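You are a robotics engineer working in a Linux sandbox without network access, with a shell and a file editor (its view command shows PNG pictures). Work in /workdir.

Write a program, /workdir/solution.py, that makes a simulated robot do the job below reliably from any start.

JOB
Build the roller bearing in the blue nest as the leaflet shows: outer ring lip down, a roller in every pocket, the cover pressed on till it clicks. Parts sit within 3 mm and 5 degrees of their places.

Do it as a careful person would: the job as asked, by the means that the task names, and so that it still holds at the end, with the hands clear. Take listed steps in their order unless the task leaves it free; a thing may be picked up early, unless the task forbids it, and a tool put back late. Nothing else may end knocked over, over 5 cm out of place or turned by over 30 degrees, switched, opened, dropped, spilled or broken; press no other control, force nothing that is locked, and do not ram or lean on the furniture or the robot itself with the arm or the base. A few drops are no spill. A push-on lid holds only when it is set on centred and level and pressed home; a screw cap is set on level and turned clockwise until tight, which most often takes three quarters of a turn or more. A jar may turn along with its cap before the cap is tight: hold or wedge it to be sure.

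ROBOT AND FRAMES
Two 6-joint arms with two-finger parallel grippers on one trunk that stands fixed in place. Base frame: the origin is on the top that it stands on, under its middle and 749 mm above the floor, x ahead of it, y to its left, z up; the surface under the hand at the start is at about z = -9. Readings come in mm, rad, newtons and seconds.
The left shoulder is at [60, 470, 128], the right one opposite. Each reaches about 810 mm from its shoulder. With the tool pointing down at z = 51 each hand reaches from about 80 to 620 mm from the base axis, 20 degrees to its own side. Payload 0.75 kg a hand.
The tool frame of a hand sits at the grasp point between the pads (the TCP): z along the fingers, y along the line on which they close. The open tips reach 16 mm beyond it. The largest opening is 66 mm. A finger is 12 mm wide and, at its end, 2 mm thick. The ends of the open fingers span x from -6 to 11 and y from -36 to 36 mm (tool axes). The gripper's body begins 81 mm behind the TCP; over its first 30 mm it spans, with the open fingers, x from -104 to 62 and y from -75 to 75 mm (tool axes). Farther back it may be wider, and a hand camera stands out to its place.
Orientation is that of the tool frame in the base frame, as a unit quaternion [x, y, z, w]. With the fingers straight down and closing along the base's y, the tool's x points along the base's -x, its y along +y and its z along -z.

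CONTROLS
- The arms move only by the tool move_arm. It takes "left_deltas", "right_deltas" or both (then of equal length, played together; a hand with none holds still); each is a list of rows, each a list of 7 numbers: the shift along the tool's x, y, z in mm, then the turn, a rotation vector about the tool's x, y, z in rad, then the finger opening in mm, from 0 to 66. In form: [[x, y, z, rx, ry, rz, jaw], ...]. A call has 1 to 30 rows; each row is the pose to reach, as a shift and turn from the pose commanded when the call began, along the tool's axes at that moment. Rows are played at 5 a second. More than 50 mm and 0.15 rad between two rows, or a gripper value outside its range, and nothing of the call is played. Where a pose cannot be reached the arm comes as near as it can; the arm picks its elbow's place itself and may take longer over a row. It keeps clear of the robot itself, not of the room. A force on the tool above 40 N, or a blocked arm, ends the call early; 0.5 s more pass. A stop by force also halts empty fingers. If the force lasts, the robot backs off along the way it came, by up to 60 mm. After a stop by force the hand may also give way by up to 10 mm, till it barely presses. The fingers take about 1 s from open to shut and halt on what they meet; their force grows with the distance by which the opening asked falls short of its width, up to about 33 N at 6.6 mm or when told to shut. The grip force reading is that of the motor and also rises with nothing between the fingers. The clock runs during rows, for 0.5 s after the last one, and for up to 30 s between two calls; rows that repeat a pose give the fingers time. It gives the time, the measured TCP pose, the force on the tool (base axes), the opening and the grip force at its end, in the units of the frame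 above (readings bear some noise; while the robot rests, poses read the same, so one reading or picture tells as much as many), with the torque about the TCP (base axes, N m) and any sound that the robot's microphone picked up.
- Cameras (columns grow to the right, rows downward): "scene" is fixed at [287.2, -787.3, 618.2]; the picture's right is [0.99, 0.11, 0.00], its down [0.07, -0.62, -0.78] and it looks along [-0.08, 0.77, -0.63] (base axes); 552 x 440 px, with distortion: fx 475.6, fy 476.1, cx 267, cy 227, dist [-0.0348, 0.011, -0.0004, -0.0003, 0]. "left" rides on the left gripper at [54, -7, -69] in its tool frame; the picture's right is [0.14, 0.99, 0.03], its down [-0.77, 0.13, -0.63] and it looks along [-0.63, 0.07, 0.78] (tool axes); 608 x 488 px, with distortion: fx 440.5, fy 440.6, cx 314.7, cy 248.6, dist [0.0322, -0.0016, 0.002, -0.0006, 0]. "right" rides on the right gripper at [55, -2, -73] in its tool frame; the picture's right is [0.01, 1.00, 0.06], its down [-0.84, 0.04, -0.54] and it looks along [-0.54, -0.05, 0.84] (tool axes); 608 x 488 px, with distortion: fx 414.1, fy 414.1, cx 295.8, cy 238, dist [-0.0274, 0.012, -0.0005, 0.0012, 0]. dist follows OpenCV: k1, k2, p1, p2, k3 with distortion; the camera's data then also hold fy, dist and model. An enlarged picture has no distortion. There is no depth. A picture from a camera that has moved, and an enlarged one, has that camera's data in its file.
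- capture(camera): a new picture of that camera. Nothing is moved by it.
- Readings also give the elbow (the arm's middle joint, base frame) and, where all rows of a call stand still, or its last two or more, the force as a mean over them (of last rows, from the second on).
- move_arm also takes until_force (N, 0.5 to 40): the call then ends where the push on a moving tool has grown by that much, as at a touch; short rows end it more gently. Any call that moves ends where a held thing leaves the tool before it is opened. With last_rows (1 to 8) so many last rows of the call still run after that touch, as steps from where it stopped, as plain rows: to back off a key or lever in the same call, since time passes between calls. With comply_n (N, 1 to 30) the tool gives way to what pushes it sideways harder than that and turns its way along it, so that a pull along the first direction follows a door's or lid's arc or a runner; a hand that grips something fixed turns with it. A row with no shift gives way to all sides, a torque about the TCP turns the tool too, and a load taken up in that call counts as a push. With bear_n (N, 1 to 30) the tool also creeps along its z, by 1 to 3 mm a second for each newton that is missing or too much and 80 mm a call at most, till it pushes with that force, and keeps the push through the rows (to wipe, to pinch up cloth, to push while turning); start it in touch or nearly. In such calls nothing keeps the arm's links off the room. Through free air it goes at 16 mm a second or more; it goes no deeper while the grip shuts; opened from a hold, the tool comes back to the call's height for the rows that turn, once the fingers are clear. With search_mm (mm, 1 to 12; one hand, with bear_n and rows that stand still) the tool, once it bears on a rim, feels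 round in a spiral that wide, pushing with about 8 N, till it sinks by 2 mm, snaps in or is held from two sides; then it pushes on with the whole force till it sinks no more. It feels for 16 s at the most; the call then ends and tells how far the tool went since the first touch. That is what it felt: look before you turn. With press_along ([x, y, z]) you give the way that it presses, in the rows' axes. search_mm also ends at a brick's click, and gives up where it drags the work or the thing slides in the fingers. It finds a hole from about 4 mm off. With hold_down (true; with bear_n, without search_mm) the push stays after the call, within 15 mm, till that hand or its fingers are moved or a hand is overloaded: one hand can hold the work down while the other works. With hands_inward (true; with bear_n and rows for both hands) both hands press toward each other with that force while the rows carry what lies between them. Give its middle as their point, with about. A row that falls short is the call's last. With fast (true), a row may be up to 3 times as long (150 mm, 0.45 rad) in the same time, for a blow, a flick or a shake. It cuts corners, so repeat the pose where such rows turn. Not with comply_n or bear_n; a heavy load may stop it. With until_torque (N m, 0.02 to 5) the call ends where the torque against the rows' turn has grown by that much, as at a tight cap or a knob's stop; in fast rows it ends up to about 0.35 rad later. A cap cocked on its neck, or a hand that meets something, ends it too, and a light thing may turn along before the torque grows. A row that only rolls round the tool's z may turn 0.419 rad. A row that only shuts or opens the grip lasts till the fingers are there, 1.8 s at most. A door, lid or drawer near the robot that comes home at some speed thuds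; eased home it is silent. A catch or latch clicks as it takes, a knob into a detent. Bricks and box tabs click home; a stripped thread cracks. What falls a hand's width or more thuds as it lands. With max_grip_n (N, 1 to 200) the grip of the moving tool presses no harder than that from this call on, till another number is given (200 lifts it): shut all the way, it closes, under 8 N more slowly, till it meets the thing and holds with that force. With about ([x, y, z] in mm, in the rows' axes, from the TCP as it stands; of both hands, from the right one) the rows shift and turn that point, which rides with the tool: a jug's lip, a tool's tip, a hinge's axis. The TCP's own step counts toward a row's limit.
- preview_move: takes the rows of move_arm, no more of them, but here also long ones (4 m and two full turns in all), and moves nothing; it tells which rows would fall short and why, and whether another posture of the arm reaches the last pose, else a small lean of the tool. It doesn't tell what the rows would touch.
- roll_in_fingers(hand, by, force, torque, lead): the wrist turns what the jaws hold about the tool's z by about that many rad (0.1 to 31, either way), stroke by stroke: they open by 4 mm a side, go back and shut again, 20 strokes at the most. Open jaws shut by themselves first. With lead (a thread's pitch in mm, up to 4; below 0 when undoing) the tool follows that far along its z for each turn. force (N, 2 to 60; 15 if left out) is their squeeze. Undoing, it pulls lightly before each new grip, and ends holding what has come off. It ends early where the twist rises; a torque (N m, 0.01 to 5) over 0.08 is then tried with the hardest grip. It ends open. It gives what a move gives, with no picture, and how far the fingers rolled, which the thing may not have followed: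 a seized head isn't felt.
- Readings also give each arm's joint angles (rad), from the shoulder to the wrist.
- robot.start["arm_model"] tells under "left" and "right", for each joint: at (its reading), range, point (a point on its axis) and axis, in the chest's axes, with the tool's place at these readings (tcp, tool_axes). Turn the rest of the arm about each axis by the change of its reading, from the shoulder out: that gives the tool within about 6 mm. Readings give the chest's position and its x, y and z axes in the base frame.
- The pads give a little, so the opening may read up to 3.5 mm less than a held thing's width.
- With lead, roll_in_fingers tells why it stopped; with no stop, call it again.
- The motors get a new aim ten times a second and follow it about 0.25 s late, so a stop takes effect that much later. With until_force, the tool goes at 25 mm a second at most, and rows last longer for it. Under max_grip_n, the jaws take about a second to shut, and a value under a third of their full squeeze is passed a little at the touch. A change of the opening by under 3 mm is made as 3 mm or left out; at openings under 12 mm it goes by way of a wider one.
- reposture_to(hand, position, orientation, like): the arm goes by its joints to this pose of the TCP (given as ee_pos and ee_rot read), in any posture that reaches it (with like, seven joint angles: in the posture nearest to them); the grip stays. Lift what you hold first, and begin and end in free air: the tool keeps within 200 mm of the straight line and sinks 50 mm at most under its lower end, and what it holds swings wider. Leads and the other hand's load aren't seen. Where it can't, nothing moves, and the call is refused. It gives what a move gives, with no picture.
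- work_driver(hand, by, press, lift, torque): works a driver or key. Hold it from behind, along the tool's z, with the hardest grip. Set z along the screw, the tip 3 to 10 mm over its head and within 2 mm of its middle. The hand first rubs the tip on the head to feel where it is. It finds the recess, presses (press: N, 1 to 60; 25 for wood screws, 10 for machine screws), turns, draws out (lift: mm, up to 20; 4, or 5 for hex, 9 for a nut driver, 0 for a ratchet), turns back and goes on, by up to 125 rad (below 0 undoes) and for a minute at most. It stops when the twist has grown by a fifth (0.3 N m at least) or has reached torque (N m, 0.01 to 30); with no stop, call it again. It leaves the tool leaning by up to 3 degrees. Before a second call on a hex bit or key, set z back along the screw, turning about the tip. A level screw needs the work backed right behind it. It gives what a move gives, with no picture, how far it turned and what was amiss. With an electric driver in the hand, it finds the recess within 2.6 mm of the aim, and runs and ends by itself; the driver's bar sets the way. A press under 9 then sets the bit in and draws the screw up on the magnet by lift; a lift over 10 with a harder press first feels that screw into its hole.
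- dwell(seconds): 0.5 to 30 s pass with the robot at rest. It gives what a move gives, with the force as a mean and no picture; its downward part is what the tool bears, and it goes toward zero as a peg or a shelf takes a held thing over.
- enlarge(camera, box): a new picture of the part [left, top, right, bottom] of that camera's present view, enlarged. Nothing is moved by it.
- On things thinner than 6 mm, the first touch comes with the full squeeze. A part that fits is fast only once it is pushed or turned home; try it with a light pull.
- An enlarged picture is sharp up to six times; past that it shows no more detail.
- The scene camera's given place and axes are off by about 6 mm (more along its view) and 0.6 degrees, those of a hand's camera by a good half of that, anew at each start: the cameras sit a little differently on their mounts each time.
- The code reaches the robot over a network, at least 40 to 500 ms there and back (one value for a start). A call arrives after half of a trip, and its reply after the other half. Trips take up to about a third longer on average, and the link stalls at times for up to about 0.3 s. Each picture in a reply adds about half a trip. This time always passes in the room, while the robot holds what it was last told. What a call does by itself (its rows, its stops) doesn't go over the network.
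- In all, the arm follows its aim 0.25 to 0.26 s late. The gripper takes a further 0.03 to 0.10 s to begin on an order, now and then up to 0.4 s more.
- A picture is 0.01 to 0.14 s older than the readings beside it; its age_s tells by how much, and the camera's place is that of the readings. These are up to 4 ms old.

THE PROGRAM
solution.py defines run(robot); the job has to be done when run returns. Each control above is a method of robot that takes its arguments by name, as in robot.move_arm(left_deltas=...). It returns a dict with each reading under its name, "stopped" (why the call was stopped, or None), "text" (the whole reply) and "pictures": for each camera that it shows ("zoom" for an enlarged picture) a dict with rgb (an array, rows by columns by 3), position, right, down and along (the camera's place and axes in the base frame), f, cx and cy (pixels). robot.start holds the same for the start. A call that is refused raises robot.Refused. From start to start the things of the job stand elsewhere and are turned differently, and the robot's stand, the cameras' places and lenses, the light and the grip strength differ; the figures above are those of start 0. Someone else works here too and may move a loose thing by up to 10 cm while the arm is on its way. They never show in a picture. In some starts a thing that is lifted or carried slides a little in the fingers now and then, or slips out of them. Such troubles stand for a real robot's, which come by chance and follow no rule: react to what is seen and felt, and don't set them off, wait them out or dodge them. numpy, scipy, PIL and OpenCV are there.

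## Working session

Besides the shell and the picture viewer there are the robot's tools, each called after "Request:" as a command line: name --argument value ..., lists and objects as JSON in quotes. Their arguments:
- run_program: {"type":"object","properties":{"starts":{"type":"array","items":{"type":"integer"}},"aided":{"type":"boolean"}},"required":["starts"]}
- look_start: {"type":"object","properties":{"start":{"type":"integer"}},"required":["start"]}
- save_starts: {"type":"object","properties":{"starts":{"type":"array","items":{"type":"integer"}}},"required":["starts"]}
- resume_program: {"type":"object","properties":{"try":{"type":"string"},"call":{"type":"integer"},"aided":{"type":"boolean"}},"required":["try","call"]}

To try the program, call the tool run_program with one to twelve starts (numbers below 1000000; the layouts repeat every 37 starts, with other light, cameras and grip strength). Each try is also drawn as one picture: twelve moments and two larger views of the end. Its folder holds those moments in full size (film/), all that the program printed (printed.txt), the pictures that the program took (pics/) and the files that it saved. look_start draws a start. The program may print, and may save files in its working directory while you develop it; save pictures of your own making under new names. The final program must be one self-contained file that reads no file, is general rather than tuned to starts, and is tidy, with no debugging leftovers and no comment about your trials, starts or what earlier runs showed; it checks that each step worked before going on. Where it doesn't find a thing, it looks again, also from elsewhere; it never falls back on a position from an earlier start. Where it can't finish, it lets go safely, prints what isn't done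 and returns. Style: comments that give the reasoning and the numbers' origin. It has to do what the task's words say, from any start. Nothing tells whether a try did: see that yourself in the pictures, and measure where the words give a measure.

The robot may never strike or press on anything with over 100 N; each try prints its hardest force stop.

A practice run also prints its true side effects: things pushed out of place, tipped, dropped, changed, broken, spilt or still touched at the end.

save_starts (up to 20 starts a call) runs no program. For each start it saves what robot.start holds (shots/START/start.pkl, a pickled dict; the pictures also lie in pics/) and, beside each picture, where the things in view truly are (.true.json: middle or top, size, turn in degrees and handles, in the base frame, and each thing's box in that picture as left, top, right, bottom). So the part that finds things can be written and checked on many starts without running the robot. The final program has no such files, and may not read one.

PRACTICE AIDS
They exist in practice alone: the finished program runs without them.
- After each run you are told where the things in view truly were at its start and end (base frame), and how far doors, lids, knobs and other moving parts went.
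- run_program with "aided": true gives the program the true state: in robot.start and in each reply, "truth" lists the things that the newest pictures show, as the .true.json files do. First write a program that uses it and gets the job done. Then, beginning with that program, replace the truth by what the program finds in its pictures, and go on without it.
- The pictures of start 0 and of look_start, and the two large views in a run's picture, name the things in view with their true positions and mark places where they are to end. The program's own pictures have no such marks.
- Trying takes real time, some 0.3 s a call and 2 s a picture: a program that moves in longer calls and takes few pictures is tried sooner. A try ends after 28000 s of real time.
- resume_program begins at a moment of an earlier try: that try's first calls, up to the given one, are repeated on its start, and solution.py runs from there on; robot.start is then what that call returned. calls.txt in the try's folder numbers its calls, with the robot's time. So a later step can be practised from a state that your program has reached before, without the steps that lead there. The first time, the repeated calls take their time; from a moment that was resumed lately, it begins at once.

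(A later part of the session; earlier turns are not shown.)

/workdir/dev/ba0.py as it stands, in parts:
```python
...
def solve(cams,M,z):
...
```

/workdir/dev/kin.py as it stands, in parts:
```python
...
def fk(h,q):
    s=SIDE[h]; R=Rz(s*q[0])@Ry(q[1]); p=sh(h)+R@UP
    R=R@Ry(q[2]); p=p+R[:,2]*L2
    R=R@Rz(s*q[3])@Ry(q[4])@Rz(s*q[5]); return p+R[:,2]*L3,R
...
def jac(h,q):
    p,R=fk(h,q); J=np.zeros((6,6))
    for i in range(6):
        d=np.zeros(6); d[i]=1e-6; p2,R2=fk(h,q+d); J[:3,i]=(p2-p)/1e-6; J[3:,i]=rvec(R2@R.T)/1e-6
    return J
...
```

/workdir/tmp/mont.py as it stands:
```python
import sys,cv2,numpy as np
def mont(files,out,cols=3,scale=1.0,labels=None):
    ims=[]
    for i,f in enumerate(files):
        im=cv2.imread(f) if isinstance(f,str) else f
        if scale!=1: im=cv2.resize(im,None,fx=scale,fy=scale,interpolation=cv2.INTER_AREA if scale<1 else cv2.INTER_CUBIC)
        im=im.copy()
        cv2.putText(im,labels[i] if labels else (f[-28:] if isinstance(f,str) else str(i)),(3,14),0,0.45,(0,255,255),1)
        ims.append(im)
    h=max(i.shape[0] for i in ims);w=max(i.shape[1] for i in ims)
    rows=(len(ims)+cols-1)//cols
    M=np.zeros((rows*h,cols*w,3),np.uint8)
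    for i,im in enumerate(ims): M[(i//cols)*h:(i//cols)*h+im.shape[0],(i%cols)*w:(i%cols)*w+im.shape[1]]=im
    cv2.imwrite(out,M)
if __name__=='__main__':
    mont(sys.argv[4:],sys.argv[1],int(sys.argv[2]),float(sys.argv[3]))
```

```bash
mkdir -p /workdir/src; cd /workdir/src; cat > a_head.py <<'E'
"""Builds the roller bearing in the blue nest."""
import cv2
import numpy as np
from scipy import ndimage
from scipy.spatial.transform import Rotation

UP = np.array([0.0, 0.0, 1.0])


# ---------------------------------------------------------------- geometry

def rot_z(a):
    c, s = np.cos(a), np.sin(a)
    return np.array([[c, -s, 0], [s, c, 0], [0, 0, 1.0]])


def rot_y(a):
    c, s = np.cos(a), np.sin(a)
    return np.array([[c, 0, s], [0, 1.0, 0], [-s, 0, c]])


def rot_of(vector):
    return cv2.Rodrigues(np.asarray(vector, float))[0]


def turn_of(rot):
    return Rotation.from_matrix(rot).as_rotvec()


def pose_of(place=(0, 0, 0), rot=None):
    pose = np.eye(4)
    pose[:3, 3] = place
    if rot is not None:
        pose[:3, :3] = rot
    return pose


def inverse(pose):
    return pose_of(-pose[:3, :3].T @ pose[:3, 3], pose[:3, :3].T)


def carry(pose, points):
    return np.asarray(points, float) @ pose[:3, :3].T + pose[:3, 3]


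def shifted(pose, by):
    return pose_of(pose[:3, 3] + by, pose[:3, :3])


def at_height(pose, z):
    return shifted(pose, UP * (z - pose[2, 3]))


def nudged(pose, step):
    """The pose shifted by step[:3] and turned about its own origin by step[3:]."""
    return pose_of(pose[:3, 3] + step[:3], rot_of(step[3:6]) @ pose[:3, :3])


def step_between(a, b):
    return np.r_[b[:3, 3] - a[:3, 3], turn_of(b[:3, :3] @ a[:3, :3].T)]


def lean_of(pose):
    return np.arccos(np.clip(pose[2, 2], -1, 1))


def heading(vector):
    return np.arctan2(vector[1], vector[0])


def unit(angle):
    return np.stack([np.cos(angle), np.sin(angle), np.zeros_like(angle)], -1)


def wrap(angle, period=2 * np.pi):
    return (angle + period / 2) % period - period / 2


def apart(a, b):
    """Distance seen from above."""
    d = np.asarray(a)[..., :2] - np.asarray(b)[..., :2]
    return np.hypot(d[..., 0], d[..., 1])


def tool_rot(yaw, lean=0.0):
    """Fingers down, the camera looking toward yaw; lean swings the fingertips that way."""
    return rot_z(yaw) @ rot_y(np.pi - lean)


def blur(image, sigma):
    return cv2.GaussianBlur(image, (0, 0), sigma)

E
cat > b_arm.py <<'E'

# ---------------------------------------------------------------- the arms

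class Arm:
    """One arm: its kinematics, its calibration and moves that allow for joint friction.

    Poses are true poses in the bench frame (the base frame with z = 0 on the bench)
    unless they are called nominal, which is what the motors read.
    """

    # Spread of the unknowns that the survey finds: six joint zeros (rad), the foot's shift
    # (mm) and lean (rad), the camera's shift (mm) and turn (rad) on its bracket.
    SPREAD = np.array([.015, .01, .01, .05, .05, .05, 2, 2, 2, .005, .005, 3, 3, 3, .005, .005, .005])
    # Half the dead band of each joint, and how far each hangs behind its aim (rad).
    BAND = np.array([.002, .013, .008, .002, .004, .004])
    SAG = np.array([0, .013, .007, 0, 0, 0])

    def __init__(self, robot, hand):
        self.robot, self.hand = robot, hand
        self.side = 1.0 if hand == "right" else -1.0
        model = robot.start["arm_model"][hand]
        shoulder, elbow, wrist = (np.array(model["point"][i], float) for i in (1, 3, 5))
        self.shoulder = shoulder + np.round(robot.start["chest position"])
        self.upper, self.fore = np.linalg.norm(elbow - shoulder), np.linalg.norm(wrist - elbow)
        self.palm = np.linalg.norm(model["tcp"] - wrist)
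        out = unit(self.side * model["at"][0])
        self.crook = np.arctan2((elbow - shoulder) @ out, (elbow - shoulder)[2]) - model["at"][1]
        self.limits = np.delete(np.array(model["range"]), 2, axis=0)
        self.errors = np.zeros(len(self.SPREAD))
        self.band = self.BAND.copy()
        self.slack = np.zeros(6)
        self.read(robot.start)
        self.aim = self.q - self.SAG
        self.jaw = self.width
        self.mount = inverse(self.forward(self.q)) @ camera_pose(robot.start["pictures"][hand])

    def forward(self, q):
        """Nominal tool pose for six joint angles."""
        rot = rot_z(self.side * q[0]) @ rot_y(q[1])
        place = self.shoulder + (rot @ rot_y(self.crook))[:, 2] * self.upper
        rot = rot @ rot_y(q[2])
        place = place + rot[:, 2] * self.fore
        rot = rot @ rot_z(self.side * q[3]) @ rot_y(q[4]) @ rot_z(self.side * q[5])
        return pose_of(place + rot[:, 2] * self.palm, rot)

    def backward(self, pose):
        """Joint angles (elbow up, wrist unflipped) for a nominal tool pose."""
        wrist = pose[:3, 3] - pose[:3, 2] * self.palm - self.shoulder
        cosine = (wrist @ wrist - self.upper ** 2 - self.fore ** 2) / (2 * self.upper * self.fore)
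        bend = np.arccos(np.clip(cosine, -1, 1))
        pitch = (np.arctan2(np.hypot(*wrist[:2]), wrist[2])
                 - np.arctan2(self.fore * np.sin(bend), self.upper + self.fore * np.cos(bend)))
        rest = (rot_z(heading(wrist)) @ rot_y(pitch + bend)).T @ pose[:3, :3]
        return np.array([self.side * heading(wrist), pitch - self.crook, bend + self.crook,
                         self.side * heading(rest[:, 2]), lean_of(rest),
                         self.side * np.arctan2(rest[2, 1], -rest[2, 0])])

    def foot(self, errors):
        rot = rot_of([errors[9], errors[10], 0])
        return pose_of(self.shoulder + errors[6:9] - rot @ self.shoulder, rot)

    def tool_at(self, q, errors=None):
        errors = self.errors if errors is None else errors
        return self.foot(errors) @ self.forward(q + errors[:6])

    def camera_at(self, q, errors=None):
        errors = self.errors if errors is None else errors
        return self.tool_at(q, errors) @ nudged(self.mount, errors[11:])

    def joints_for(self, pose):
        return self.backward(inverse(self.foot(self.errors)) @ pose) - self.errors[:6]

    @property
    def pose(self):
        return self.tool_at(self.q)

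    def read(self, reply):
        rot = Rotation.from_quat(reply[self.hand + "_ee_rot"]).as_matrix()
        self.q = self.backward(pose_of(reply[self.hand + "_ee_pos"], rot))
        self.width = reply[self.hand + "_gripper_width"]
        self.force = np.array(reply[self.hand + "_contact_force"])
        self.reply = reply

    def send(self, aims, **options):
        """Plays joint aims, one a row. False if the robot cut the move short."""
        for first in range(0, len(aims), 30):
            back = inverse(self.forward(self.aim))
            steps = [back @ self.forward(aim) for aim in aims[first:first + 30]]
            rows = [[*map(float, s[:3, 3]), *map(float, turn_of(s[:3, :3])), float(self.jaw)]
                    for s in steps]
            self.read(self.robot.move_arm(**{self.hand + "_deltas": rows}, **options))
            self.aim = aims[first:first + 30][-1]
            if self.reply["stopped"]:
                self.aim, self.slack = self.q - self.SAG, np.zeros(6)
                return False
        return True

    def follow(self, path, hold=1, **options):
        """Takes the joints along a path. Friction holds a joint until its aim has crossed the
        dead band, so the aim is put ahead by that band in the direction of travel."""
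        start, old_aim, old_slack = self.q, self.aim, self.slack
        slack, turned_at, aims = old_slack, start, []
        for q in path:
            moving = abs(q - turned_at) > 3e-4
            slack = np.where(moving, np.sign(q - turned_at), slack)
            turned_at = np.where(moving, q, turned_at)
            aims.append(old_aim + q - start + (slack - old_slack) * self.band)
        if not self.send(aims + aims[-1:] * hold, **options):
            return False
        self.slack = slack
        return True

    def move(self, *poses, speed=150.0, **options):
        """Straight lines through the poses, easing in and out; speed in mm/s."""
        poses = [self.pose, *poses]
        steps = [step_between(a, b) for a, b in zip(poses, poses[1:])]
        # Rows come five a second; 0.075 rad a row leaves room for the easing's peak.
        ends = np.cumsum([0] + [max(np.linalg.norm(s[:3]) * 5 / speed, np.linalg.norm(s[3:]) / .075, 1e-6)
                                for s in steps])
        count = max(2, int(np.ceil(ends[-1])))
        path = []
        for t in ends[-1] * (1 - np.cos(np.pi * np.arange(1, count + 1) / count)) / 2:
            i = min(np.searchsorted(ends, t), len(steps)) - 1
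            path.append(self.joints_for(nudged(poses[i], steps[i] * (t - ends[i]) / (ends[i + 1] - ends[i]))))
        return self.follow(path, **options)

    def settle(self, pose, within=0.4, tries=6):
        """Corrects what is left of a move, in free air, and learns the dead bands from it."""
        for _ in range(tries):
            miss = step_between(self.pose, pose)
            askew = np.linalg.norm(miss[3:]) > .012
            if np.linalg.norm(miss[:3] * [1, 1, .5]) < within and not askew:
                return True
            goal = self.joints_for(pose)
            if not askew:
                # The wrist is left alone: every joint that turns back adds its own error.
                lever = np.array([self.tool_at(self.q + d)[:3, 3] - self.pose[:3, 3]
                                  for d in np.eye(6)[:3] * 1e-4]).T / 1e-4
                goal = self.q + np.r_[np.linalg.solve(lever, miss[:3]), 0, 0, 0]
            before = self.slack
            if not self.follow([(self.q + goal) / 2, goal]):
                return False
            short = (goal - self.q) * (self.slack - before) / 4
            self.band = np.clip(self.band + .6 * short, self.BAND / 3, self.BAND * 2)
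        return False

    def set_jaw(self, jaw, **options):
        self.jaw = jaw
        return self.send([self.aim] * 2, **options)

    def look(self, box=None):
        """A picture of this hand's camera, enlarged if a box is given."""
        if box is None:
            picture = self.robot.capture(camera=self.hand)["pictures"][self.hand]
        else:
            picture = self.robot.enlarge(camera=self.hand, box=box)["pictures"]["zoom"]
        return View(self, picture)

    def over(self, radius, bearing, z, roll=0.0, lean=0.0):
        """A tool pose in polar terms about the shoulder; angles in degrees, toward the middle."""
        angle = self.side * np.radians(bearing)
        place = self.shoulder * [1, 1, 0] + radius * unit(angle) + z * UP
        return pose_of(place, tool_rot(angle + self.side * np.radians(roll), np.radians(lean)))

E
cat > c_view.py <<'E'

# ---------------------------------------------------------------- pictures

def camera_pose(picture):
    u, _, v = np.linalg.svd(np.array([picture["right"], picture["down"], picture["along"]]).T)
    return pose_of(picture["position"], u @ v)


class View:
    """An undistorted picture of a hand's camera with the joint angles at which it was taken."""

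    def __init__(self, arm, picture):
        self.arm, self.width = arm, arm.width
        self.focal = np.array([picture["f"], picture.get("fy", picture["f"])])
        self.centre = np.array([picture["cx"], picture["cy"]])
        self.lens = np.r_[np.c_[np.diag(self.focal), self.centre], [UP]]
        self.rgb = np.ascontiguousarray(picture["rgb"], np.uint8)
        if "dist" in picture:
            self.rgb = cv2.undistort(self.rgb, self.lens, np.array(picture["dist"], float))
        self.q = arm.backward(camera_pose(picture) @ inverse(arm.mount))
        self.place()

    def place(self):
        self.tool, self.pose = self.arm.tool_at(self.q), self.arm.camera_at(self.q)
        self.eye, self.axes = self.pose[:3, 3], self.pose[:3, :3]

    def project(self, points):
        local = (points - self.eye) @ self.axes
        return local[..., :2] / np.maximum(local[..., 2:], 1e-3) * self.focal + self.centre

    def cast(self, pixels, z=0.0):
        """Where the pixels' rays meet the level z."""
        flat = (np.asarray(pixels, float) - self.centre) / self.focal
        rays = flat @ self.axes[:, :2].T + self.axes[:, 2]
        return self.eye + rays * (z - self.eye[2]) / rays[..., 2:]

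    def slope(self, points):
        """How the points' pixels change as the points move: (n, 2, 3)."""
        local = (points - self.eye) @ self.axes
        flat = local[:, :2] / local[:, 2:]
        return ((self.axes.T[:2] - flat[:, :, None] * self.axes[:, 2])
                * self.focal[:, None] / local[:, 2, None, None])

    def from_above(self, image, grid, z=0.0):
        """The image as it would lie on the level z, over the grid's cells."""
        to_rays = np.c_[np.eye(3, 2) * grid.cell, np.r_[grid.corner, z] - self.eye]
        return cv2.warpPerspective(image, self.lens @ self.axes.T @ to_rays, grid.shape[::-1],
                                   flags=cv2.WARP_INVERSE_MAP | cv2.INTER_LINEAR)


class Grid:
    """Square cells on the bench; columns run along x, rows along y."""

    def __init__(self, low, high, cell):
        self.corner, self.cell = np.array(low[:2], float), cell
        self.points = np.stack(np.meshgrid(np.arange(low[0], high[0], cell),
                                           np.arange(low[1], high[1], cell)), -1)
        self.shape = self.points.shape[:2]

    def place(self, columns_rows):
        return self.corner + np.asarray(columns_rows) * self.cell

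E
cat > ../dev/t_survey.py <<'E'

import pickle
SURVEY = ([(190, b, 240, 0, -15) for b in (-15, 25, 65, 105, 140)]
          + [(320, b, 240, 0, -15) for b in (110, 85, 60, 35, 10, -15)]
          + [(440, b, 240, 0, -15) for b in (-5, 15, 35, 55, 75)]
          + [(440, 60, 180, 70, -10), (400, 45, 160, 140, 0), (380, 60, 150, 0, 15), (420, 65, 180, -70, -10), (400, 55, 160, -140, 0)])
def run(robot):
    arms=[Arm(robot,h) for h in ('left','right')]
    P=[]
    for a in arms: a.move(a.over(230,10,250))
    for a in arms:
        for s in SURVEY:
            T=a.over(*s); ok=a.move(T)
            if not ok or 'reach' in a.reply['text']: print(a.hand,s,a.reply['stopped'],[l for l in a.reply['text'].split('\n') if 'reach' in l])
            P.append((a.hand,robot.capture(camera=a.hand)['pictures'][a.hand]))
        a.move(a.over(230,10,250))
    pickle.dump(dict(pics=P,start=dict(robot.start)),open('data.pkl','wb'))
E
cat > ../dev/t_fine.py <<'E'

def run(robot):
    np.set_printoptions(suppress=True,linewidth=200)
    rng=np.random.default_rng(0)
    arms=[Arm(robot,h) for h in ('left','right')]
    for a in arms: a.move(a.over(230,10,250))
    a=arms[1]
    print(a.upper,a.fore,a.palm,a.crook)
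    f=a.follow
    G={}
    def fol(path,**k):
        r=f(path,**k); e=step_between(G['T'],a.pose); print('   ',e[:3].round(1),(e[3:]*1000).round(0),'dq',((a.q-path[-1])*1000).round(1),a.slack.astype(int)); return r
    a.follow=fol
    for rad in (300,420,500,550,570):
        G['T']=T=a.over(rad,rng.uniform(55,70),110,rng.uniform(-90,90)); print('rad',rad); a.move(T)
        G['T']=T=at_height(T,80); print(' down'); a.move(T,speed=50); a.settle(T)
        G['T']=T=shifted(T,np.r_[rng.normal(0,1,2),0]); print(' side'); a.settle(T)
        G['T']=T=at_height(T,68); print(' down'); a.move(T,speed=20)
        G['T']=T=at_height(T,110); print(' up',(a.band*1000).round(1)); a.move(T,speed=60)
E
cd ..; cat src/[abc]_*.py dev/t_fine.py > solution.py
```

```text
(no output)
```

Request:
run_program --starts '[1]'

```text
start 1: the program crashed; ended at 0 s after 1 calls; force stops 0; side effects: none; picture: runs/008_start1/film.png
truly, at the start (base frame, mm): 
truly, at the end (base frame, mm): 
Traceback (most recent call last):
  File "solution.py", line 324, in run
    for a in arms: a.move(a.over(230,10,250))
                   ~~~~~~^^^^^^^^^^^^^^^^^^^^
  File "solution.py", line 217, in move
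    return self.follow(path, **options)
           ~~~~~~~~~~~^^^^^^^^^^^^^^^^^
  File "solution.py", line 200, in follow
    if not self.send(aims + aims[-1:] * hold, **options):
           ~~~~~~~~~^^^^^^^^^^^^^^^^^^^^^^^^^^^^^^^^^^^^
  File "solution.py", line 183, in send
    self.read(self.robot.move_arm(**{self.hand + "_deltas": rows}, **options))
              ~~~~~~~~~~~~~~~~~~~^^^^^^^^^^^^^^^^^^^^^^^^^^^^^^^^^^^^^^^^^^^^
Refused: 66.1 is not a number from 0 to 66
```

```bash
cd /workdir; cat runs/008_start1/printed.txt | tr -s ' ' | head -60
```

```text
Traceback (most recent call last):
 File "solution.py", line 324, in run
 for a in arms: a.move(a.over(230,10,250))
 ~~~~~~^^^^^^^^^^^^^^^^^^^^
 File "solution.py", line 217, in move
 return self.follow(path, **options)
 ~~~~~~~~~~~^^^^^^^^^^^^^^^^^
 File "solution.py", line 200, in follow
 if not self.send(aims + aims[-1:] * hold, **options):
 ~~~~~~~~~^^^^^^^^^^^^^^^^^^^^^^^^^^^^^^^^^^^^
 File "solution.py", line 183, in send
 self.read(self.robot.move_arm(**{self.hand + "_deltas": rows}, **options))
 ~~~~~~~~~~~~~~~~~~~^^^^^^^^^^^^^^^^^^^^^^^^^^^^^^^^^^^^^^^^^^^^
Refused: 66.1 is not a number from 0 to 66
```

```bash
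cd /workdir; sed -i 's/self.jaw = self.width$/self.jaw = OPEN/' src/b_arm.py; sed -i 's/^UP = .*/&\nOPEN = 66.0/' src/a_head.py; cat src/[abc]_*.py dev/t_fine.py > solution.py; python3 - <<'E'
import solution as S, pickle, numpy as np
class R: pass
A=[]
for i in range(40):
    r=R(); r.start=pickle.load(open(f'shots/{i}/start.pkl','rb'))
    for h in('left','right'):
        a=S.Arm(r,h); p=r.start['pictures'][h]; A.append(np.r_[a.upper,a.fore,a.palm,a.crook,abs(a.shoulder),a.mount[:3,3],a.mount[:3,2],p['f'],p['cx'],p['cy']])
np.set_printoptions(suppress=True,linewidth=200,precision=3)
A=np.array(A);print(A.min(0));print(A.max(0))
E
```

```text
[305.824 299.934 199.716   0.196  60.    470.    128.     42.633  -9.928 -74.883  -0.637  -0.102   0.769 360.1   285.8   229.4  ]
[305.948 300.086 199.835   0.196  60.    470.    128.     57.437   9.423 -68.005  -0.509   0.104   0.86  470.1   322.2   257.6  ]
```

Request:
run_program --starts '[1]'

```text
start 1: the program ran to its end; ended at 126 s after 71 calls; force stops 0; side effects: none; picture: runs/009_start1/film.png
truly, at the start (base frame, mm): 
truly, at the end (base frame, mm): 
-4.1] [ 1  1 -1  1  1 -1]
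    [-1.1 -0.5  0. ] [-6. -1.  6.] dq [ 1.7  1.1 -2.  -0.5  6.   0.9] [-1  1 -1  1  1 -1]
    [ 0.8 -0.3  0.5] [-4. -1.  6.] dq [-1.7  0.2 -2.   0.5  1.8 -3.3] [-1  1 -1  1  1 -1]
 side
    [-0.5  1.7  0.7] [-4. -1. 10.] dq [ 2.   3.  -7.9  0.   1.2  1.2] [ 1 -1  1  1  1 -1]
    [-0.4  0.7 -0.1] [-6.  1.  8.] dq [ 0.6  0.6 -0.7  1.5 -1.8  0.5] [-1 -1  1  1  1 -1]
    [ 0.5 -1.1 -0.7] [-10.   3.   6.] dq [-1.9 -0.6  3.5  0.9  0.6 -1.2] [-1 -1  1  1  1 -1]
    [1.4 1.1 1. ] [-6. -1. 10.] dq [ -0.5   5.7 -13.9  -2.9   6.4  -2.7] [ 1  1 -1  1  1 -1]
    [-0.1  1.   0.3] [-8.  1.  8.] dq [ 0.3  1.5 -3.9  1.5 -0.4  3.8] [ 1 -1  1  1  1 -1]
    [-1.4 -1.6 -1.8] [-16.   4.   8.] dq [ 1.3 -3.8 13.1 -0.  -3.6  0.4] [-1 -1  1  1  1 -1]
 down
    [0.5 0.8 0.5] [ 6. -1.  4.] dq [-0.8 -1.5  1.2  1.5 -5.5 -4.9] [-1 -1  1  1 -1  1]
 up [ 3.1 12.6  3.8  0.7  2.1  1.8]
    [-0.2 -0.4 -6.2] [-6. -1. -2.] dq [  1.3   3.2  14.8  -3.4 -12.6   3.4] [ 1  1 -1 -1  1  1]
rad 570
    [ 0.6 -0.4  6.4] [ 2.  1. -9.] dq [ -1.8   7.7 -36.5   1.8  27.7   7.6] [-1  1 -1  1  1 -1]
 down
    [-1.1 -0.2 -2.2] [-0. -3.  4.] dq [  2.6  -5.7  18.2  -2.7 -13.2  -1. ] [ 1 -1  1 -1 -1 -1]
    [0.3 1.  0.5] [ 6. -5.  5.] dq [  0.    4.4 -10.    0.4   3.4  -3.2] [-1 -1 -1 -1 -1 -1]
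    [0.5 0.  0.9] [ 6. -5.  6.] dq [-0.8 -3.8  4.2  0.  -4.1 -2.2] [-1 -1  1 -1 -1 -1]
    [ 0.4  0.3 -0.8] [ 6. -5.  6.] dq [-0.4  0.2  2.2 -0.  -4.3  0.4] [ 1  1  1 -1 -1 -1]
    [-0.  -0.6 -1.4] [ 2. -3. 11.] dq [-0.5  2.2  0.4  0.3  1.8 -4.4] [ 1 -1  1 -1 -1 -1]
    [-0.  -0.4 -0.9] [ 2. -3. 11.] dq [-0.2  2.5 -1.7 -0.   2.9  0.1] [ 1 -1 -1 -1 -1 -1]
    [-0.  -0.2  1.3] [ 5. -4. 11.] dq [-0.4 -1.6 -1.3  0.7  2.6 -0.1] [ 1 -1 -1 -1 -1 -1]
 side
    [-0.2 -0.   1.1] [-3.  0. -4.] dq [  0.6   3.6 -10.5  -0.7   9.7   4.1] [-1  1 -1  1  1  1]
    [-0.2 -0.   1.1] [-3.  0. -4.] dq [ 0.3 -2.6  1.3  0.   0.   0. ] [-1  1 -1  1  1  1]
    [-0.1  0.2  1.1] [-0.  0. -4.] dq [ 0.  -5.1  6.1  0.7 -5.  -0.2] [-1  1 -1  1  1  1]
    [ 1.3 -0.   0.7] [ 1. -2. -5.] dq [-1.8 -2.   1.5 -1.  -3.2 -0.9] [-1  1 -1  1  1  1]
    [-0.6 -0.2 -2.3] [-2.  3. -6.] dq [-0.2  0.3  7.2  3.  -4.6  3.6] [1 1 1 1 1 1]
    [ 0.2 -1.5 -2.8] [-6.  5. -5.] dq [-1.4  3.   3.6  0.3  2.6 -3.8] [-1 -1 -1  1  1  1]
 down
    [-1.3  1.   1.4] [ 2. -3.  1.] dq [ 3.5 -2.1 -0.7 -2.  -0.7  2.7] [ 1 -1  1 -1 -1 -1]
 up [ 3.1 13.   3.7  0.9  1.3  1.3]
    [ 0.1 -0.3  0.8] [ 2. -3.  1.] dq [ 0.3 -9.3 15.2 -2.  -9.3 -0.8] [-1  1 -1  1  1 -1]
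```

```bash
cd /workdir; cat runs/009_start1/printed.txt | tr -s ' ' | head -40
```

```text
305.86436536478055 299.9802160143232 199.72115561452173 0.19598233719430955
rad 300
 [ 0.6 -1.9 -3.9] [-10. 8. -7.] dq [-6.7 8.9 4.6 3.4 -1. -1.4] [ 1 1 -1 1 -1 1]
 down
 [ 0.5 1.1 -0.5] [-5. 5. 1.] dq [-1.5 8.7 -8.2 2.7 6.3 -4. ] [ 1 1 1 -1 -1 1]
 [0.7 0.1 3.2] [ 9. -6. 5.] dq [ 0.6 -14.8 4.8 -4.5 -6.9 -1.5] [ 1 -1 1 -1 -1 1]
 [-0.6 0.2 0.9] [ 4. 3. -1.] dq [-0.6 -3. 0.1 4.6 1. -2.1] [ 1 1 -1 1 1 1]
 [-0.4 -0.1 0.1] [-1. 4. -3.] dq [ 1.6 -0.1 -0.3 -0.9 1.9 1.9] [-1 1 -1 1 1 1]
 [ 0.1 -0.3 -0.1] [-1. 6. -3.] dq [-1.8 0.1 0.3 1.8 0.6 -3.8] [-1 1 -1 1 1 1]
 side
 [ 0.4 -0.7 -0.3] [-1. 6. -3.] dq [-2.1 -0.5 1.8 -0. -0.6 -3.1] [-1 1 -1 1 1 1]
 [ 0.5 0.1 -0.4] [-1. 6. -5.] dq [-1.3 2.3 -1.1 0. 0. 2.8] [ 1 1 -1 1 1 1]
 [ 0.1 0.2 -0.4] [-1. 6. -5.] dq [ 0.1 2.1 -0.8 0. -0. 1.3] [ 1 -1 1 1 1 1]
 down
 [-0.8 1. 0. ] [ 2. 2. -1.] dq [ 2.1 1.4 -1.6 3.3 -0.1 1.1] [ 1 1 1 -1 -1 1]
 up [ 2.9 10.1 8.3 0.7 3.7 4. ]
 [ 0.5 -0. 1.7] [ 3. -4. 9.] dq [-0.1 -4.3 -1.5 -2.2 1.8 -8.6] [-1 -1 -1 -1 1 -1]
rad 420
 [-0.1 -0.5 -2.2] [-8. 1. -7.] dq [ 0.9 5.7 -0.7 -2.6 2.9 8.5] [ 1 1 -1 -1 1 -1]
 down
 [ 0.4 -1.4 0.9] [ 2. -1. 6.] dq [-2.3 -5.7 5.4 0.1 -1.7 -8.1] [-1 1 1 1 -1 -1]
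 [0.7 3.1 0.4] [ 9. -3. 10.] dq [ 1. 3.8 -7.2 0.6 -5.3 -1.4] [ 1 1 -1 1 -1 -1]
 [-0.8 -1.6 -1.3] [-9. 3. -5.] dq [ 0.5 2.4 1.1 -0.6 6.5 5.7] [-1 -1 1 -1 1 1]
 [-0.2 0.1 0.4] [ -6. 2. -11.] dq [ 0.3 0.3 -1.9 0.3 2.6 6.3] [-1 1 -1 -1 1 1]
 [ 0. 0.2 -0.6] [ 2. -1. -2.] dq [ 0.1 0.2 1.8 0.1 -4.1 2.5] [-1 -1 1 1 -1 -1]
 side
 [-0.3 -0. -0.5] [ 3. -3. -1.] dq [ 1.5 0.6 0.8 -2. -0.9 -1.7] [-1 1 -1 1 -1 -1]
 down
 [-0.7 0.1 0.2] [-2. 1. 1.] dq [ 1.6 0.3 -1.3 -0.1 2.9 0.3] [-1 1 1 1 -1 -1]
 up [ 2.7 10.6 4.9 0.7 1.3 3. ]
 [ 0.3 -0.5 -0.6] [-1. 3. 4.] dq [-2.1 0.8 0.9 2. 0.4 -6.6] [-1 -1 -1 1 1 -1]
rad 500
 [ 1. 0.4 -0.4] [ 1. 2. -5.] dq [-2.2 3.5 -4.6 2. 1.3 2. ] [-1 1 -1 -1 1 -1]
 down
 [-1.2 -0.3 0.9] [ 2. -1. -0.] dq [ 1.7 -5.2 5.8 0.3 -2.6 1.8] [ 1 1 1 -1 -1 -1]
 [-0.3 -0.1 -0.8] [-0. -0. 2.] dq [ 0.5 1.1 0.8 -0.3 -0.2 -3.1] [-1 1 -1 -1 -1 -1]
 [ 0.7 0.4 -0.8] [ 6. -2. 2.] dq [-1.2 0.2 2.4 0.8 -6.7 -1.9] [-1 -1 -1 -1 -1 -1]
 [-0.1 -0.1 -1.7] [ 1. -3. 2.] dq [ 1.1 3.9 -0.9 -2.6 1. 2.6] [ 1 -1 1 -1 -1 -1]
 [-0.6 -1.6 0.2] [-1. -4. 2.] dq [ 0.5 -2.7 3.9 -2.3 3.9 1. ] [ 1 -1 1 -1 -1 -1]
 [0.4 1.8 2.7] [ 9. -10. 2.] dq [ 1. -2.9 -4.2 -0.4 -2.5 1.5] [ 1 1 -1 -1 -1 -1]
```

```bash
cd /workdir; cat > dev/t_hyst.py <<'E'

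import pickle
def run(robot):
    arms=[Arm(robot,h) for h in ('left','right')]
    for a in arms: a.move(a.over(230,10,250))
    a=arms[1]; a.move(a.over(500,62,110)); a.move(a.over(500,62,90),speed=30)
    L=[]
    for j,st,n in ((0,.0007,12),(1,.002,16),(2,.002,14),(4,.002,8)):
        for d in [1]*n+[-1]*(2*n)+[1]*(2*n)+[-1]*n:
            aim=a.aim.copy(); aim[j]+=d*st; a.send([aim]); L.append((j,aim,a.q,np.delete(a.reply['right_joint angles'],2),a.force))
    pickle.dump(L,open('data.pkl','wb'))
E
cat src/[abc]_*.py dev/t_hyst.py > solution.py; python3 -c "import matplotlib; print(matplotlib.__version__)"
```

```text
Traceback (most recent call last):
  File "<string>", line 1, in <module>
    import matplotlib; print(matplotlib.__version__)
    ^^^^^^^^^^^^^^^^^
ModuleNotFoundError: No module named 'matplotlib'
```

Request:
run_program --starts '[1,5]'

```text
start 1: the program ran to its end; ended at 324 s after 304 calls; force stops 0; side effects: none; picture: runs/010_start1/film.png
truly, at the start (base frame, mm): 
truly, at the end (base frame, mm):

start 5: the program ran to its end; ended at 337 s after 304 calls; force stops 0; side effects: none; picture: runs/010_start5/film.png
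truly, at the start (base frame, mm): 
truly, at the end (base frame, mm):
```

```bash
cd /workdir; cat >> tmp/mont.py <<'E'
def plot(series,w=400,h=300,dots=True):
    im=np.full((h,w,3),255,np.uint8); A=np.concatenate([np.c_[x,y] for x,y in series]); lo,hi=A.min(0),A.max(0)+1e-9
    cols=[(255,0,0),(0,0,255),(0,150,0),(200,0,200),(0,150,200),(0,0,0),(200,200,0)]
    for k,(x,y) in enumerate(series):
        P=((np.c_[x,y]-lo)/(hi-lo)*[w-50,-(h-45)]+[40,h-20]).astype(np.int32)
        cv2.polylines(im,[P],False,cols[k%7],1,cv2.LINE_AA)
        if dots:
            for p in P: cv2.circle(im,tuple(map(int,p)),2,cols[k%7],-1)
    for t in np.linspace(0,1,5):
        cv2.putText(im,'%.3g'%(lo[0]+t*(hi-lo)[0]),(int(25+t*(w-55)),h-4),0,.35,(0,0,0)); cv2.putText(im,'%.3g'%(lo[1]+t*(hi-lo)[1]),(0,int(h-17-t*(h-45))),0,.35,(0,0,0))
    return im
E
python3 - <<'E'
import sys; sys.path[:0]=['tmp']
from mont import *; import pickle
ims=[]
for r in ('1','5'):
    L=pickle.load(open(f'runs/010_start{r}/data.pkl','rb'))
    for j in (0,1,2,4):
        A=np.array([[l[1][j],l[2][j],l[3][j]] for l in L if l[0]==j])*1000; A-=A[:,0].mean()
        ims.append(plot([(A[:,0],A[:,1]),(A[:,0],A[:,2])]))
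mont(ims,'tmp/m1.png',4)
E
```

```text
(no output)
```

View /workdir/tmp/m1.png

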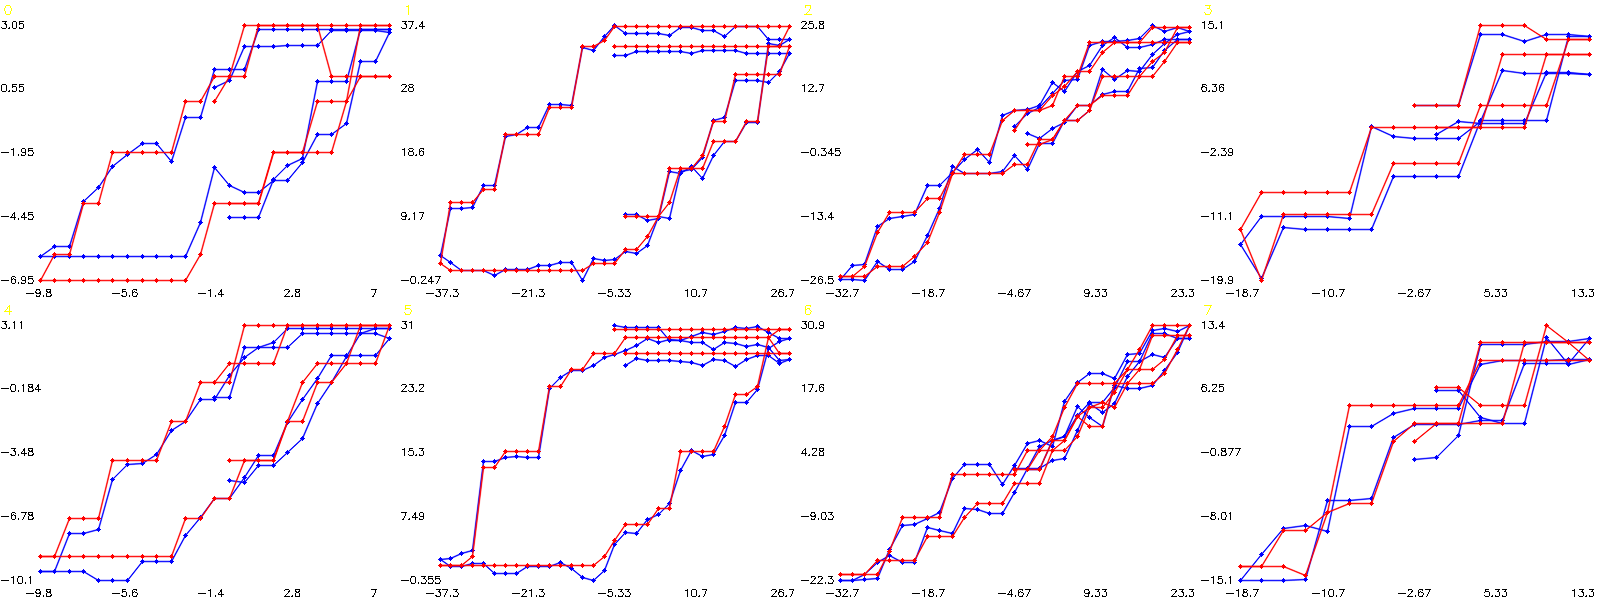

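```bash
cd /workdir; sed -i 's/BAND = np.array(\[.002, .013, .008, .002, .004, .004\])/BAND = np.array([.0025, .014, .005, .001, .002, .003])/' src/b_arm.py; cat > dev/t_fine.py <<'E'

def run(robot):
    np.set_printoptions(suppress=True,linewidth=200,precision=2)
    rng=np.random.default_rng(0)
    arms=[Arm(robot,h) for h in ('left','right')]
    for a in arms: a.move(a.over(230,10,250))
    a=arms[1]; E={}
    def rec(k,T):
        e=step_between(T,a.pose); E.setdefault(k,[]).append(rot_z(-a.q[0])@e[:3])
    for rad in (330,450,500,530,560,520):
      for mode in ('nudge','re_fast','re_slow','re_tang'):
        T=a.over(rad,rng.uniform(55,70),110,rng.uniform(-90,90)); a.move(a.over(400,50,130)); a.move(T); rec('far',T)
        T=at_height(T,80); a.move(T,speed=50); rec('down',T)
        for i in range(4):
            goal=a.joints_for(T)
            if mode=='nudge':
                lever = np.array([a.tool_at(a.q + d)[:3, 3] - a.pose[:3, 3] for d in np.eye(6)[:3] * 1e-4]).T / 1e-4
                goal = a.q + np.r_[np.linalg.solve(lever, step_between(a.pose,T)[:3]), 0, 0, 0]
                a.follow([(a.q+goal)/2,goal])
            else:
                aim=a.aim+(goal-a.q)*(1 if i==0 else .6); off=a.joints_for(shifted(T,UP*26))-goal
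                if mode=='re_tang': off[0]+=.012
                ts={'re_fast':[.6,1,.6,.2,0,0],'re_tang':[.6,1,.7,.4,.2,0,0],'re_slow':[.6,1,.6,.4,.3,.2,.1,0,0]}[mode]
                a.send([aim+off*t for t in ts])
            if i: rec(mode,T)
        T=at_height(a.pose,74); a.move(T,speed=20); rec('ins6',T)
        T=at_height(T,66); a.move(T,speed=20); rec('ins8',T)
    for k,v in E.items():
        v=np.array(v); print(k,'mean',v.mean(0),'rms',np.sqrt((v**2).mean(0)),'max',abs(v).max(0),'P<.6',(np.hypot(v[:,0],v[:,1])<.6).mean().round(2))
E
cat src/[abc]_*.py dev/t_fine.py > solution.py
```

```text
(no output)
```

Request:
run_program --starts '[1,5,12]'

```text
start 1: the program ran to its end; ended at 488 s after 218 calls; force stops 0; side effects: none; picture: runs/011_start1/film.png
truly, at the start (base frame, mm): 
truly, at the end (base frame, mm): 
far mean [-0.62 -0.   -3.22] rms [1.48 1.08 5.27] max [3.16 2.65 7.6 ] P<.6 0.08
down mean [0.8  0.3  1.18] rms [1.1  0.74 2.56] max [2.37 1.98 7.7 ] P<.6 0.21
nudge mean [-0.13 -0.2  -0.17] rms [0.71 0.71 1.85] max [1.4  1.83 4.2 ] P<.6 0.28
ins6 mean [0.1  0.08 0.52] rms [0.72 0.32 2.44] max [2.24 0.72 7.7 ] P<.6 0.54
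ins8 mean [0.03 0.1  0.64] rms [0.64 0.64 1.71] max [1.57 2.12 4.9 ] P<.6 0.46
re_fast mean [-0.28 -0.01 -1.86] rms [0.85 0.96 3.33] max [ 1.9   2.24 11.  ] P<.6 0.17
re_slow mean [-0.08 -0.21  0.16] rms [0.53 0.74 1.84] max [1.17 1.97 4.4 ] P<.6 0.5
re_tang mean [-0.17  0.26 -0.24] rms [0.73 1.01 1.82] max [1.25 2.62 4.7 ] P<.6 0.22

start 5: the program ran to its end; ended at 498 s after 218 calls; force stops 0; side effects: none; picture: runs/011_start5/film.png
truly, at the start (base frame, mm): 
truly, at the end (base frame, mm): 
far mean [-0.52 -0.   -3.11] rms [1.14 1.14 4.73] max [2.52 2.32 6.6 ] P<.6 0.12
down mean [ 0.06 -0.11 -0.54] rms [0.86 0.93 1.56] max [1.6  2.41 3.7 ] P<.6 0.25
nudge mean [-0.11 -0.09 -0.14] rms [0.72 0.8  1.56] max [1.45 1.7  4.6 ] P<.6 0.11
ins6 mean [ 0.09 -0.12  0.37] rms [0.72 0.35 2.41] max [1.49 1.27 6.9 ] P<.6 0.54
ins8 mean [-0.13 -0.14  0.56] rms [0.75 1.2  2.21] max [1.95 3.44 6.1 ] P<.6 0.42
re_fast mean [-0.09  0.19 -2.43] rms [0.83 0.77 4.08] max [ 1.59  1.5  11.4 ] P<.6 0.39
re_slow mean [-0.29 -0.43 -0.37] rms [0.64 0.75 2.15] max [1.17 1.92 4.2 ] P<.6 0.44
re_tang mean [0.12 0.17 0.13] rms [0.59 0.66 1.97] max [1.47 1.15 3.8 ] P<.6 0.39

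start 12: the program ran to its end; ended at 446 s after 218 calls; force stops 0; side effects: none; picture: runs/011_start12/film.png
truly, at the start (base frame, mm): 
truly, at the end (base frame, mm): 
far mean [-0.56  0.47 -2.73] rms [1.16 0.9  4.49] max [2.45 1.87 6.1 ] P<.6 0.17
down mean [ 0.31  0.07 -0.2 ] rms [1.01 0.56 1.73] max [2.03 1.21 3.5 ] P<.6 0.21
nudge mean [-0.21 -0.12 -0.17] rms [0.92 0.59 1.53] max [1.88 1.34 4.1 ] P<.6 0.33
ins6 mean [ 0.11 -0.09  0.62] rms [0.56 0.36 2.43] max [1.41 1.25 7.8 ] P<.6 0.71
ins8 mean [ 0.11 -0.01  0.76] rms [0.67 1.18 2.2 ] max [1.72 2.96 4.6 ] P<.6 0.42
re_fast mean [-0.06 -0.08 -0.89] rms [0.41 0.51 1.7 ] max [0.87 1.1  3.9 ] P<.6 0.56
re_slow mean [ 0.02 -0.17 -0.13] rms [0.42 0.64 2.09] max [1.1  1.25 6.1 ] P<.6 0.44
re_tang mean [-0.17  0.21 -0.48] rms [0.5  0.73 2.02] max [1.07 1.77 4.4 ] P<.6 0.56
```

```bash
cd /workdir; python3 - <<'E'
import sys; sys.path[:0]=['tmp','dev']
from mont import *; import pickle; from kin import *
ims=[]
for r in ('1','5'):
    L=pickle.load(open(f'runs/010_start{r}/data.pkl','rb'))
    for j in (0,1,2):
        A=[]
        for l in L:
            if l[0]!=j: continue
            J=jac('right',l[2]); p,R=fk('right',l[2]); Jw=J[:3]+np.cross(J[3:].T,-R[:,2]*L3).T
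            A.append([(l[1][j]-l[2][j])*1000,-(Jw.T@l[4])[j]/1000])
        A=np.array(A); A-=A.mean(0); k=np.polyfit(A[:,0],A[:,1],1)[0]; print(j,k*1000); t=np.arange(len(A))
        ims.append(plot([(t,A[:,0]),(t,A[:,1]/k)],w=560))
mont(ims,'tmp/m1.png',3)
E
```

```text
0 39.983320615591346
1 142.53685616610588
2 161.5438829935365
0 44.92199104893041
1 149.97347013759568
2 117.04653960346299
```

View /workdir/tmp/m1.png

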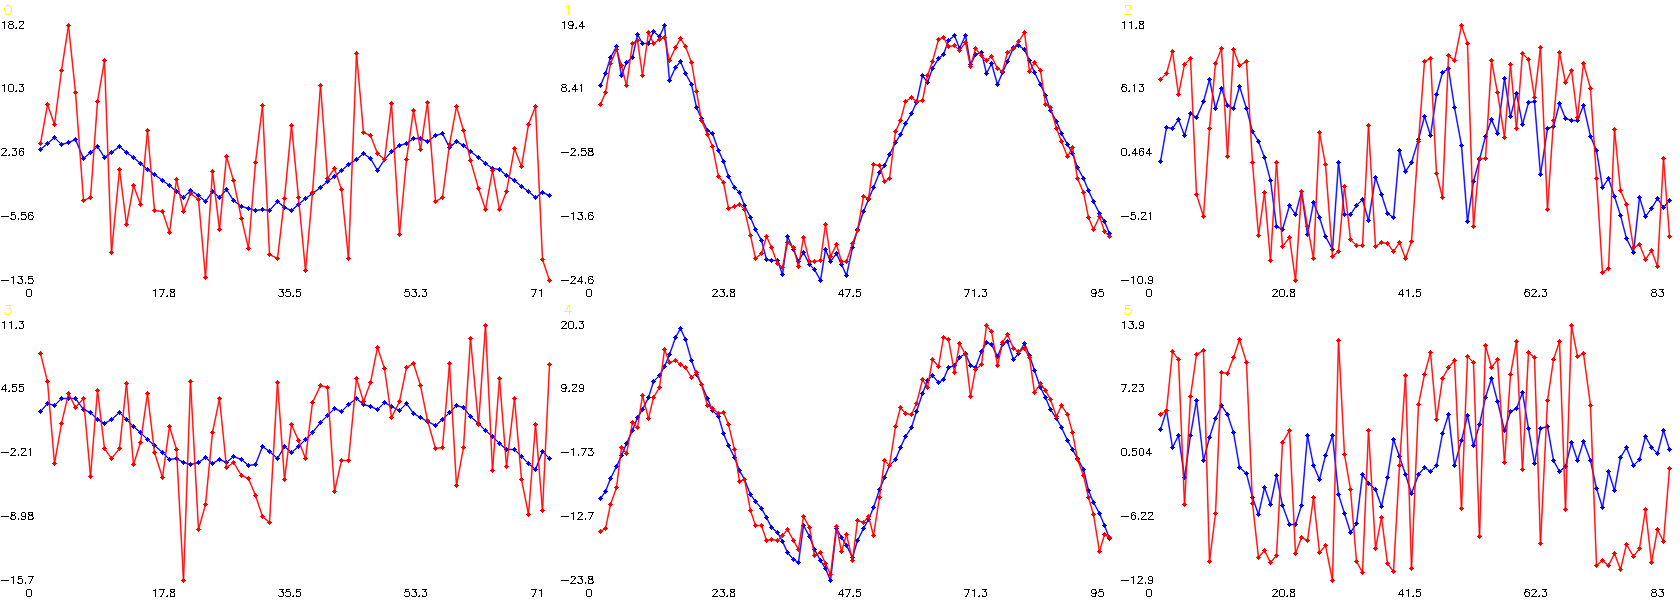

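```bash
cd /workdir; python3 - <<'E'
import re
s=open('src/b_arm.py').read()
a=s.index("    # Half the dead band"); b=s.index("    def __init__")
s=s[:a]+'''    # The joints are springs (N mm per rad) with friction. BAND is half the dead band of each,
    # TRIFLE the change for which a joint is not set going at all (rad).
    SPRING = np.array([43e3, 145e3, 400e3, 10e3, 37e3, 10e3])
    BAND = np.array([.002, .005, .004, .001, .002, .003])
    TRIFLE = np.array([.0008, .002, .0015, .003, .003, .005])

'''+s[b:]
s=s.replace("        self.band = self.BAND.copy()\n","        self.load = 0.0\n").replace("self.aim = self.q - self.SAG\n        self.jaw","self.aim = self.aim_for(self.q, self.slack)\n        self.jaw")
s=s.replace("self.aim, self.slack = self.q - self.SAG, np.zeros(6)","self.aim = self.aim_for(self.q, 0)")
a=s.index("    def follow"); b=s.index("    def move(")
s=s[:a]+'''    def levers(self, q):
        """How far the tool's point goes for a turn of each joint: (3, 6), mm per rad."""
        here = self.forward(q)[:3, 3]
        return np.array([self.forward(q + d)[:3, 3] - here for d in np.eye(6) * 1e-5]).T / 1e-5

    def aim_for(self, q, slack):
        """The aim under which the joints come to rest at q, having last turned toward slack."""
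        # The arm's own weight sags the shoulder and adds to its friction as it reaches out.
        reach = np.array([0, np.sin(q[1] + self.crook) + .6 * np.sin(q[1] + q[2]), 0, 0, 0, 0])
        return (q + slack * (self.BAND + .009 * reach) - .016 * reach
                + self.load * self.levers(q)[2] / self.SPRING)

    def follow(self, path, hold=1, free=True, **options):
        """Takes the joints along a path. In free air, what they miss it by corrects the
        reckoning of where they are aimed, which the readings do not tell."""
        turned_at, aims, moved = self.q, [], np.zeros(6, bool)
        for q in path:
            moving = abs(q - turned_at) > self.TRIFLE
            self.slack = np.where(moving, np.sign(q - turned_at), self.slack)
            turned_at, moved = np.where(moving, q, turned_at), moved | moving
            aims.append(np.where(moved, self.aim_for(q, self.slack), self.aim))
        if not self.send(aims + aims[-1:] * hold, **options):
            return False
        if free:
            miss = (path[-1] - self.q) * moved
            self.aim = self.aim - miss + .5 * np.clip(miss, -4 * self.TRIFLE, 4 * self.TRIFLE)
        return True

'''+s[b:]
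a=s.index("    def settle"); b=s.index("    def set_jaw(")
s=s[:a]+'''    def settle(self, pose, across=0.7, height=2.0, tries=8):
        """Corrects what is left of a move, in free air. The joints slip in jumps of about a
        millimetre, so it may take several goes."""
        for _ in range(tries):
            miss = step_between(self.pose, pose)
            askew = np.linalg.norm(miss[3:]) > .02
            if np.hypot(*miss[:2]) < across and abs(miss[2]) < height and not askew:
                return True
            goal = self.joints_for(pose)
            if not askew:
                # The wrist is left alone: every joint that turns adds its own jump.
                goal = self.q + np.r_[np.linalg.solve(self.levers(self.q)[:, :3], miss[:3]), 0, 0, 0]
            if not self.follow([(self.q + goal) / 2, goal]):
                return False
        return False

'''+s[b:]
open('src/b_arm.py','w').write(s)
E
cat > dev/t_fine.py <<'E'

def run(robot):
    np.set_printoptions(suppress=True,linewidth=200,precision=2)
    rng=np.random.default_rng(0)
    arms=[Arm(robot,h) for h in ('left','right')]
    for a in arms: a.move(a.over(230,10,250))
    a=arms[1]; E={}
    def rec(k,T):
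        e=step_between(T,a.pose); E.setdefault(k,[]).append(rot_z(-a.q[0])@e[:3])
    for rad in (330,450,500,530,560,520):
      for mode in ('nudge','ramp','nudge','ramp'):
        T=a.over(rad,rng.uniform(55,70),110,rng.uniform(-90,90)); a.move(a.over(400,50,130)); a.move(T); rec('far',T)
        T=at_height(T,80); a.move(T,speed=50 if mode=='nudge' else 25); rec('down'+mode,T)
        for i in range(3):
            if mode=='nudge': a.settle(T,0,0,1)
            else:
                sd=a.send
                a.send=lambda aims,**k: sd([a.aim+(aims[-1]-a.aim)*t for t in (.4,.65,.82,.93,1,1)],**k)
                a.settle(T,0,0,1); a.send=sd
            rec(mode,T)
        T=at_height(a.pose,a.pose[2,3]-6); a.move(T,speed=20 if mode=='nudge' else 7); rec('ins6'+mode,T)
        T=at_height(a.pose,a.pose[2,3]-10); a.move(T,speed=20 if mode=='nudge' else 7); rec('ins10'+mode,T)
    for k,v in sorted(E.items()):
        v=np.array(v); print(k,'mean',v.mean(0),'rms',np.sqrt((v**2).mean(0)),'max',abs(v).max(0),'P<.6',(np.hypot(v[:,0],v[:,1])<.6).mean().round(2))
E
cat src/[abc]_*.py dev/t_fine.py > solution.py
```

```text
(no output)
```

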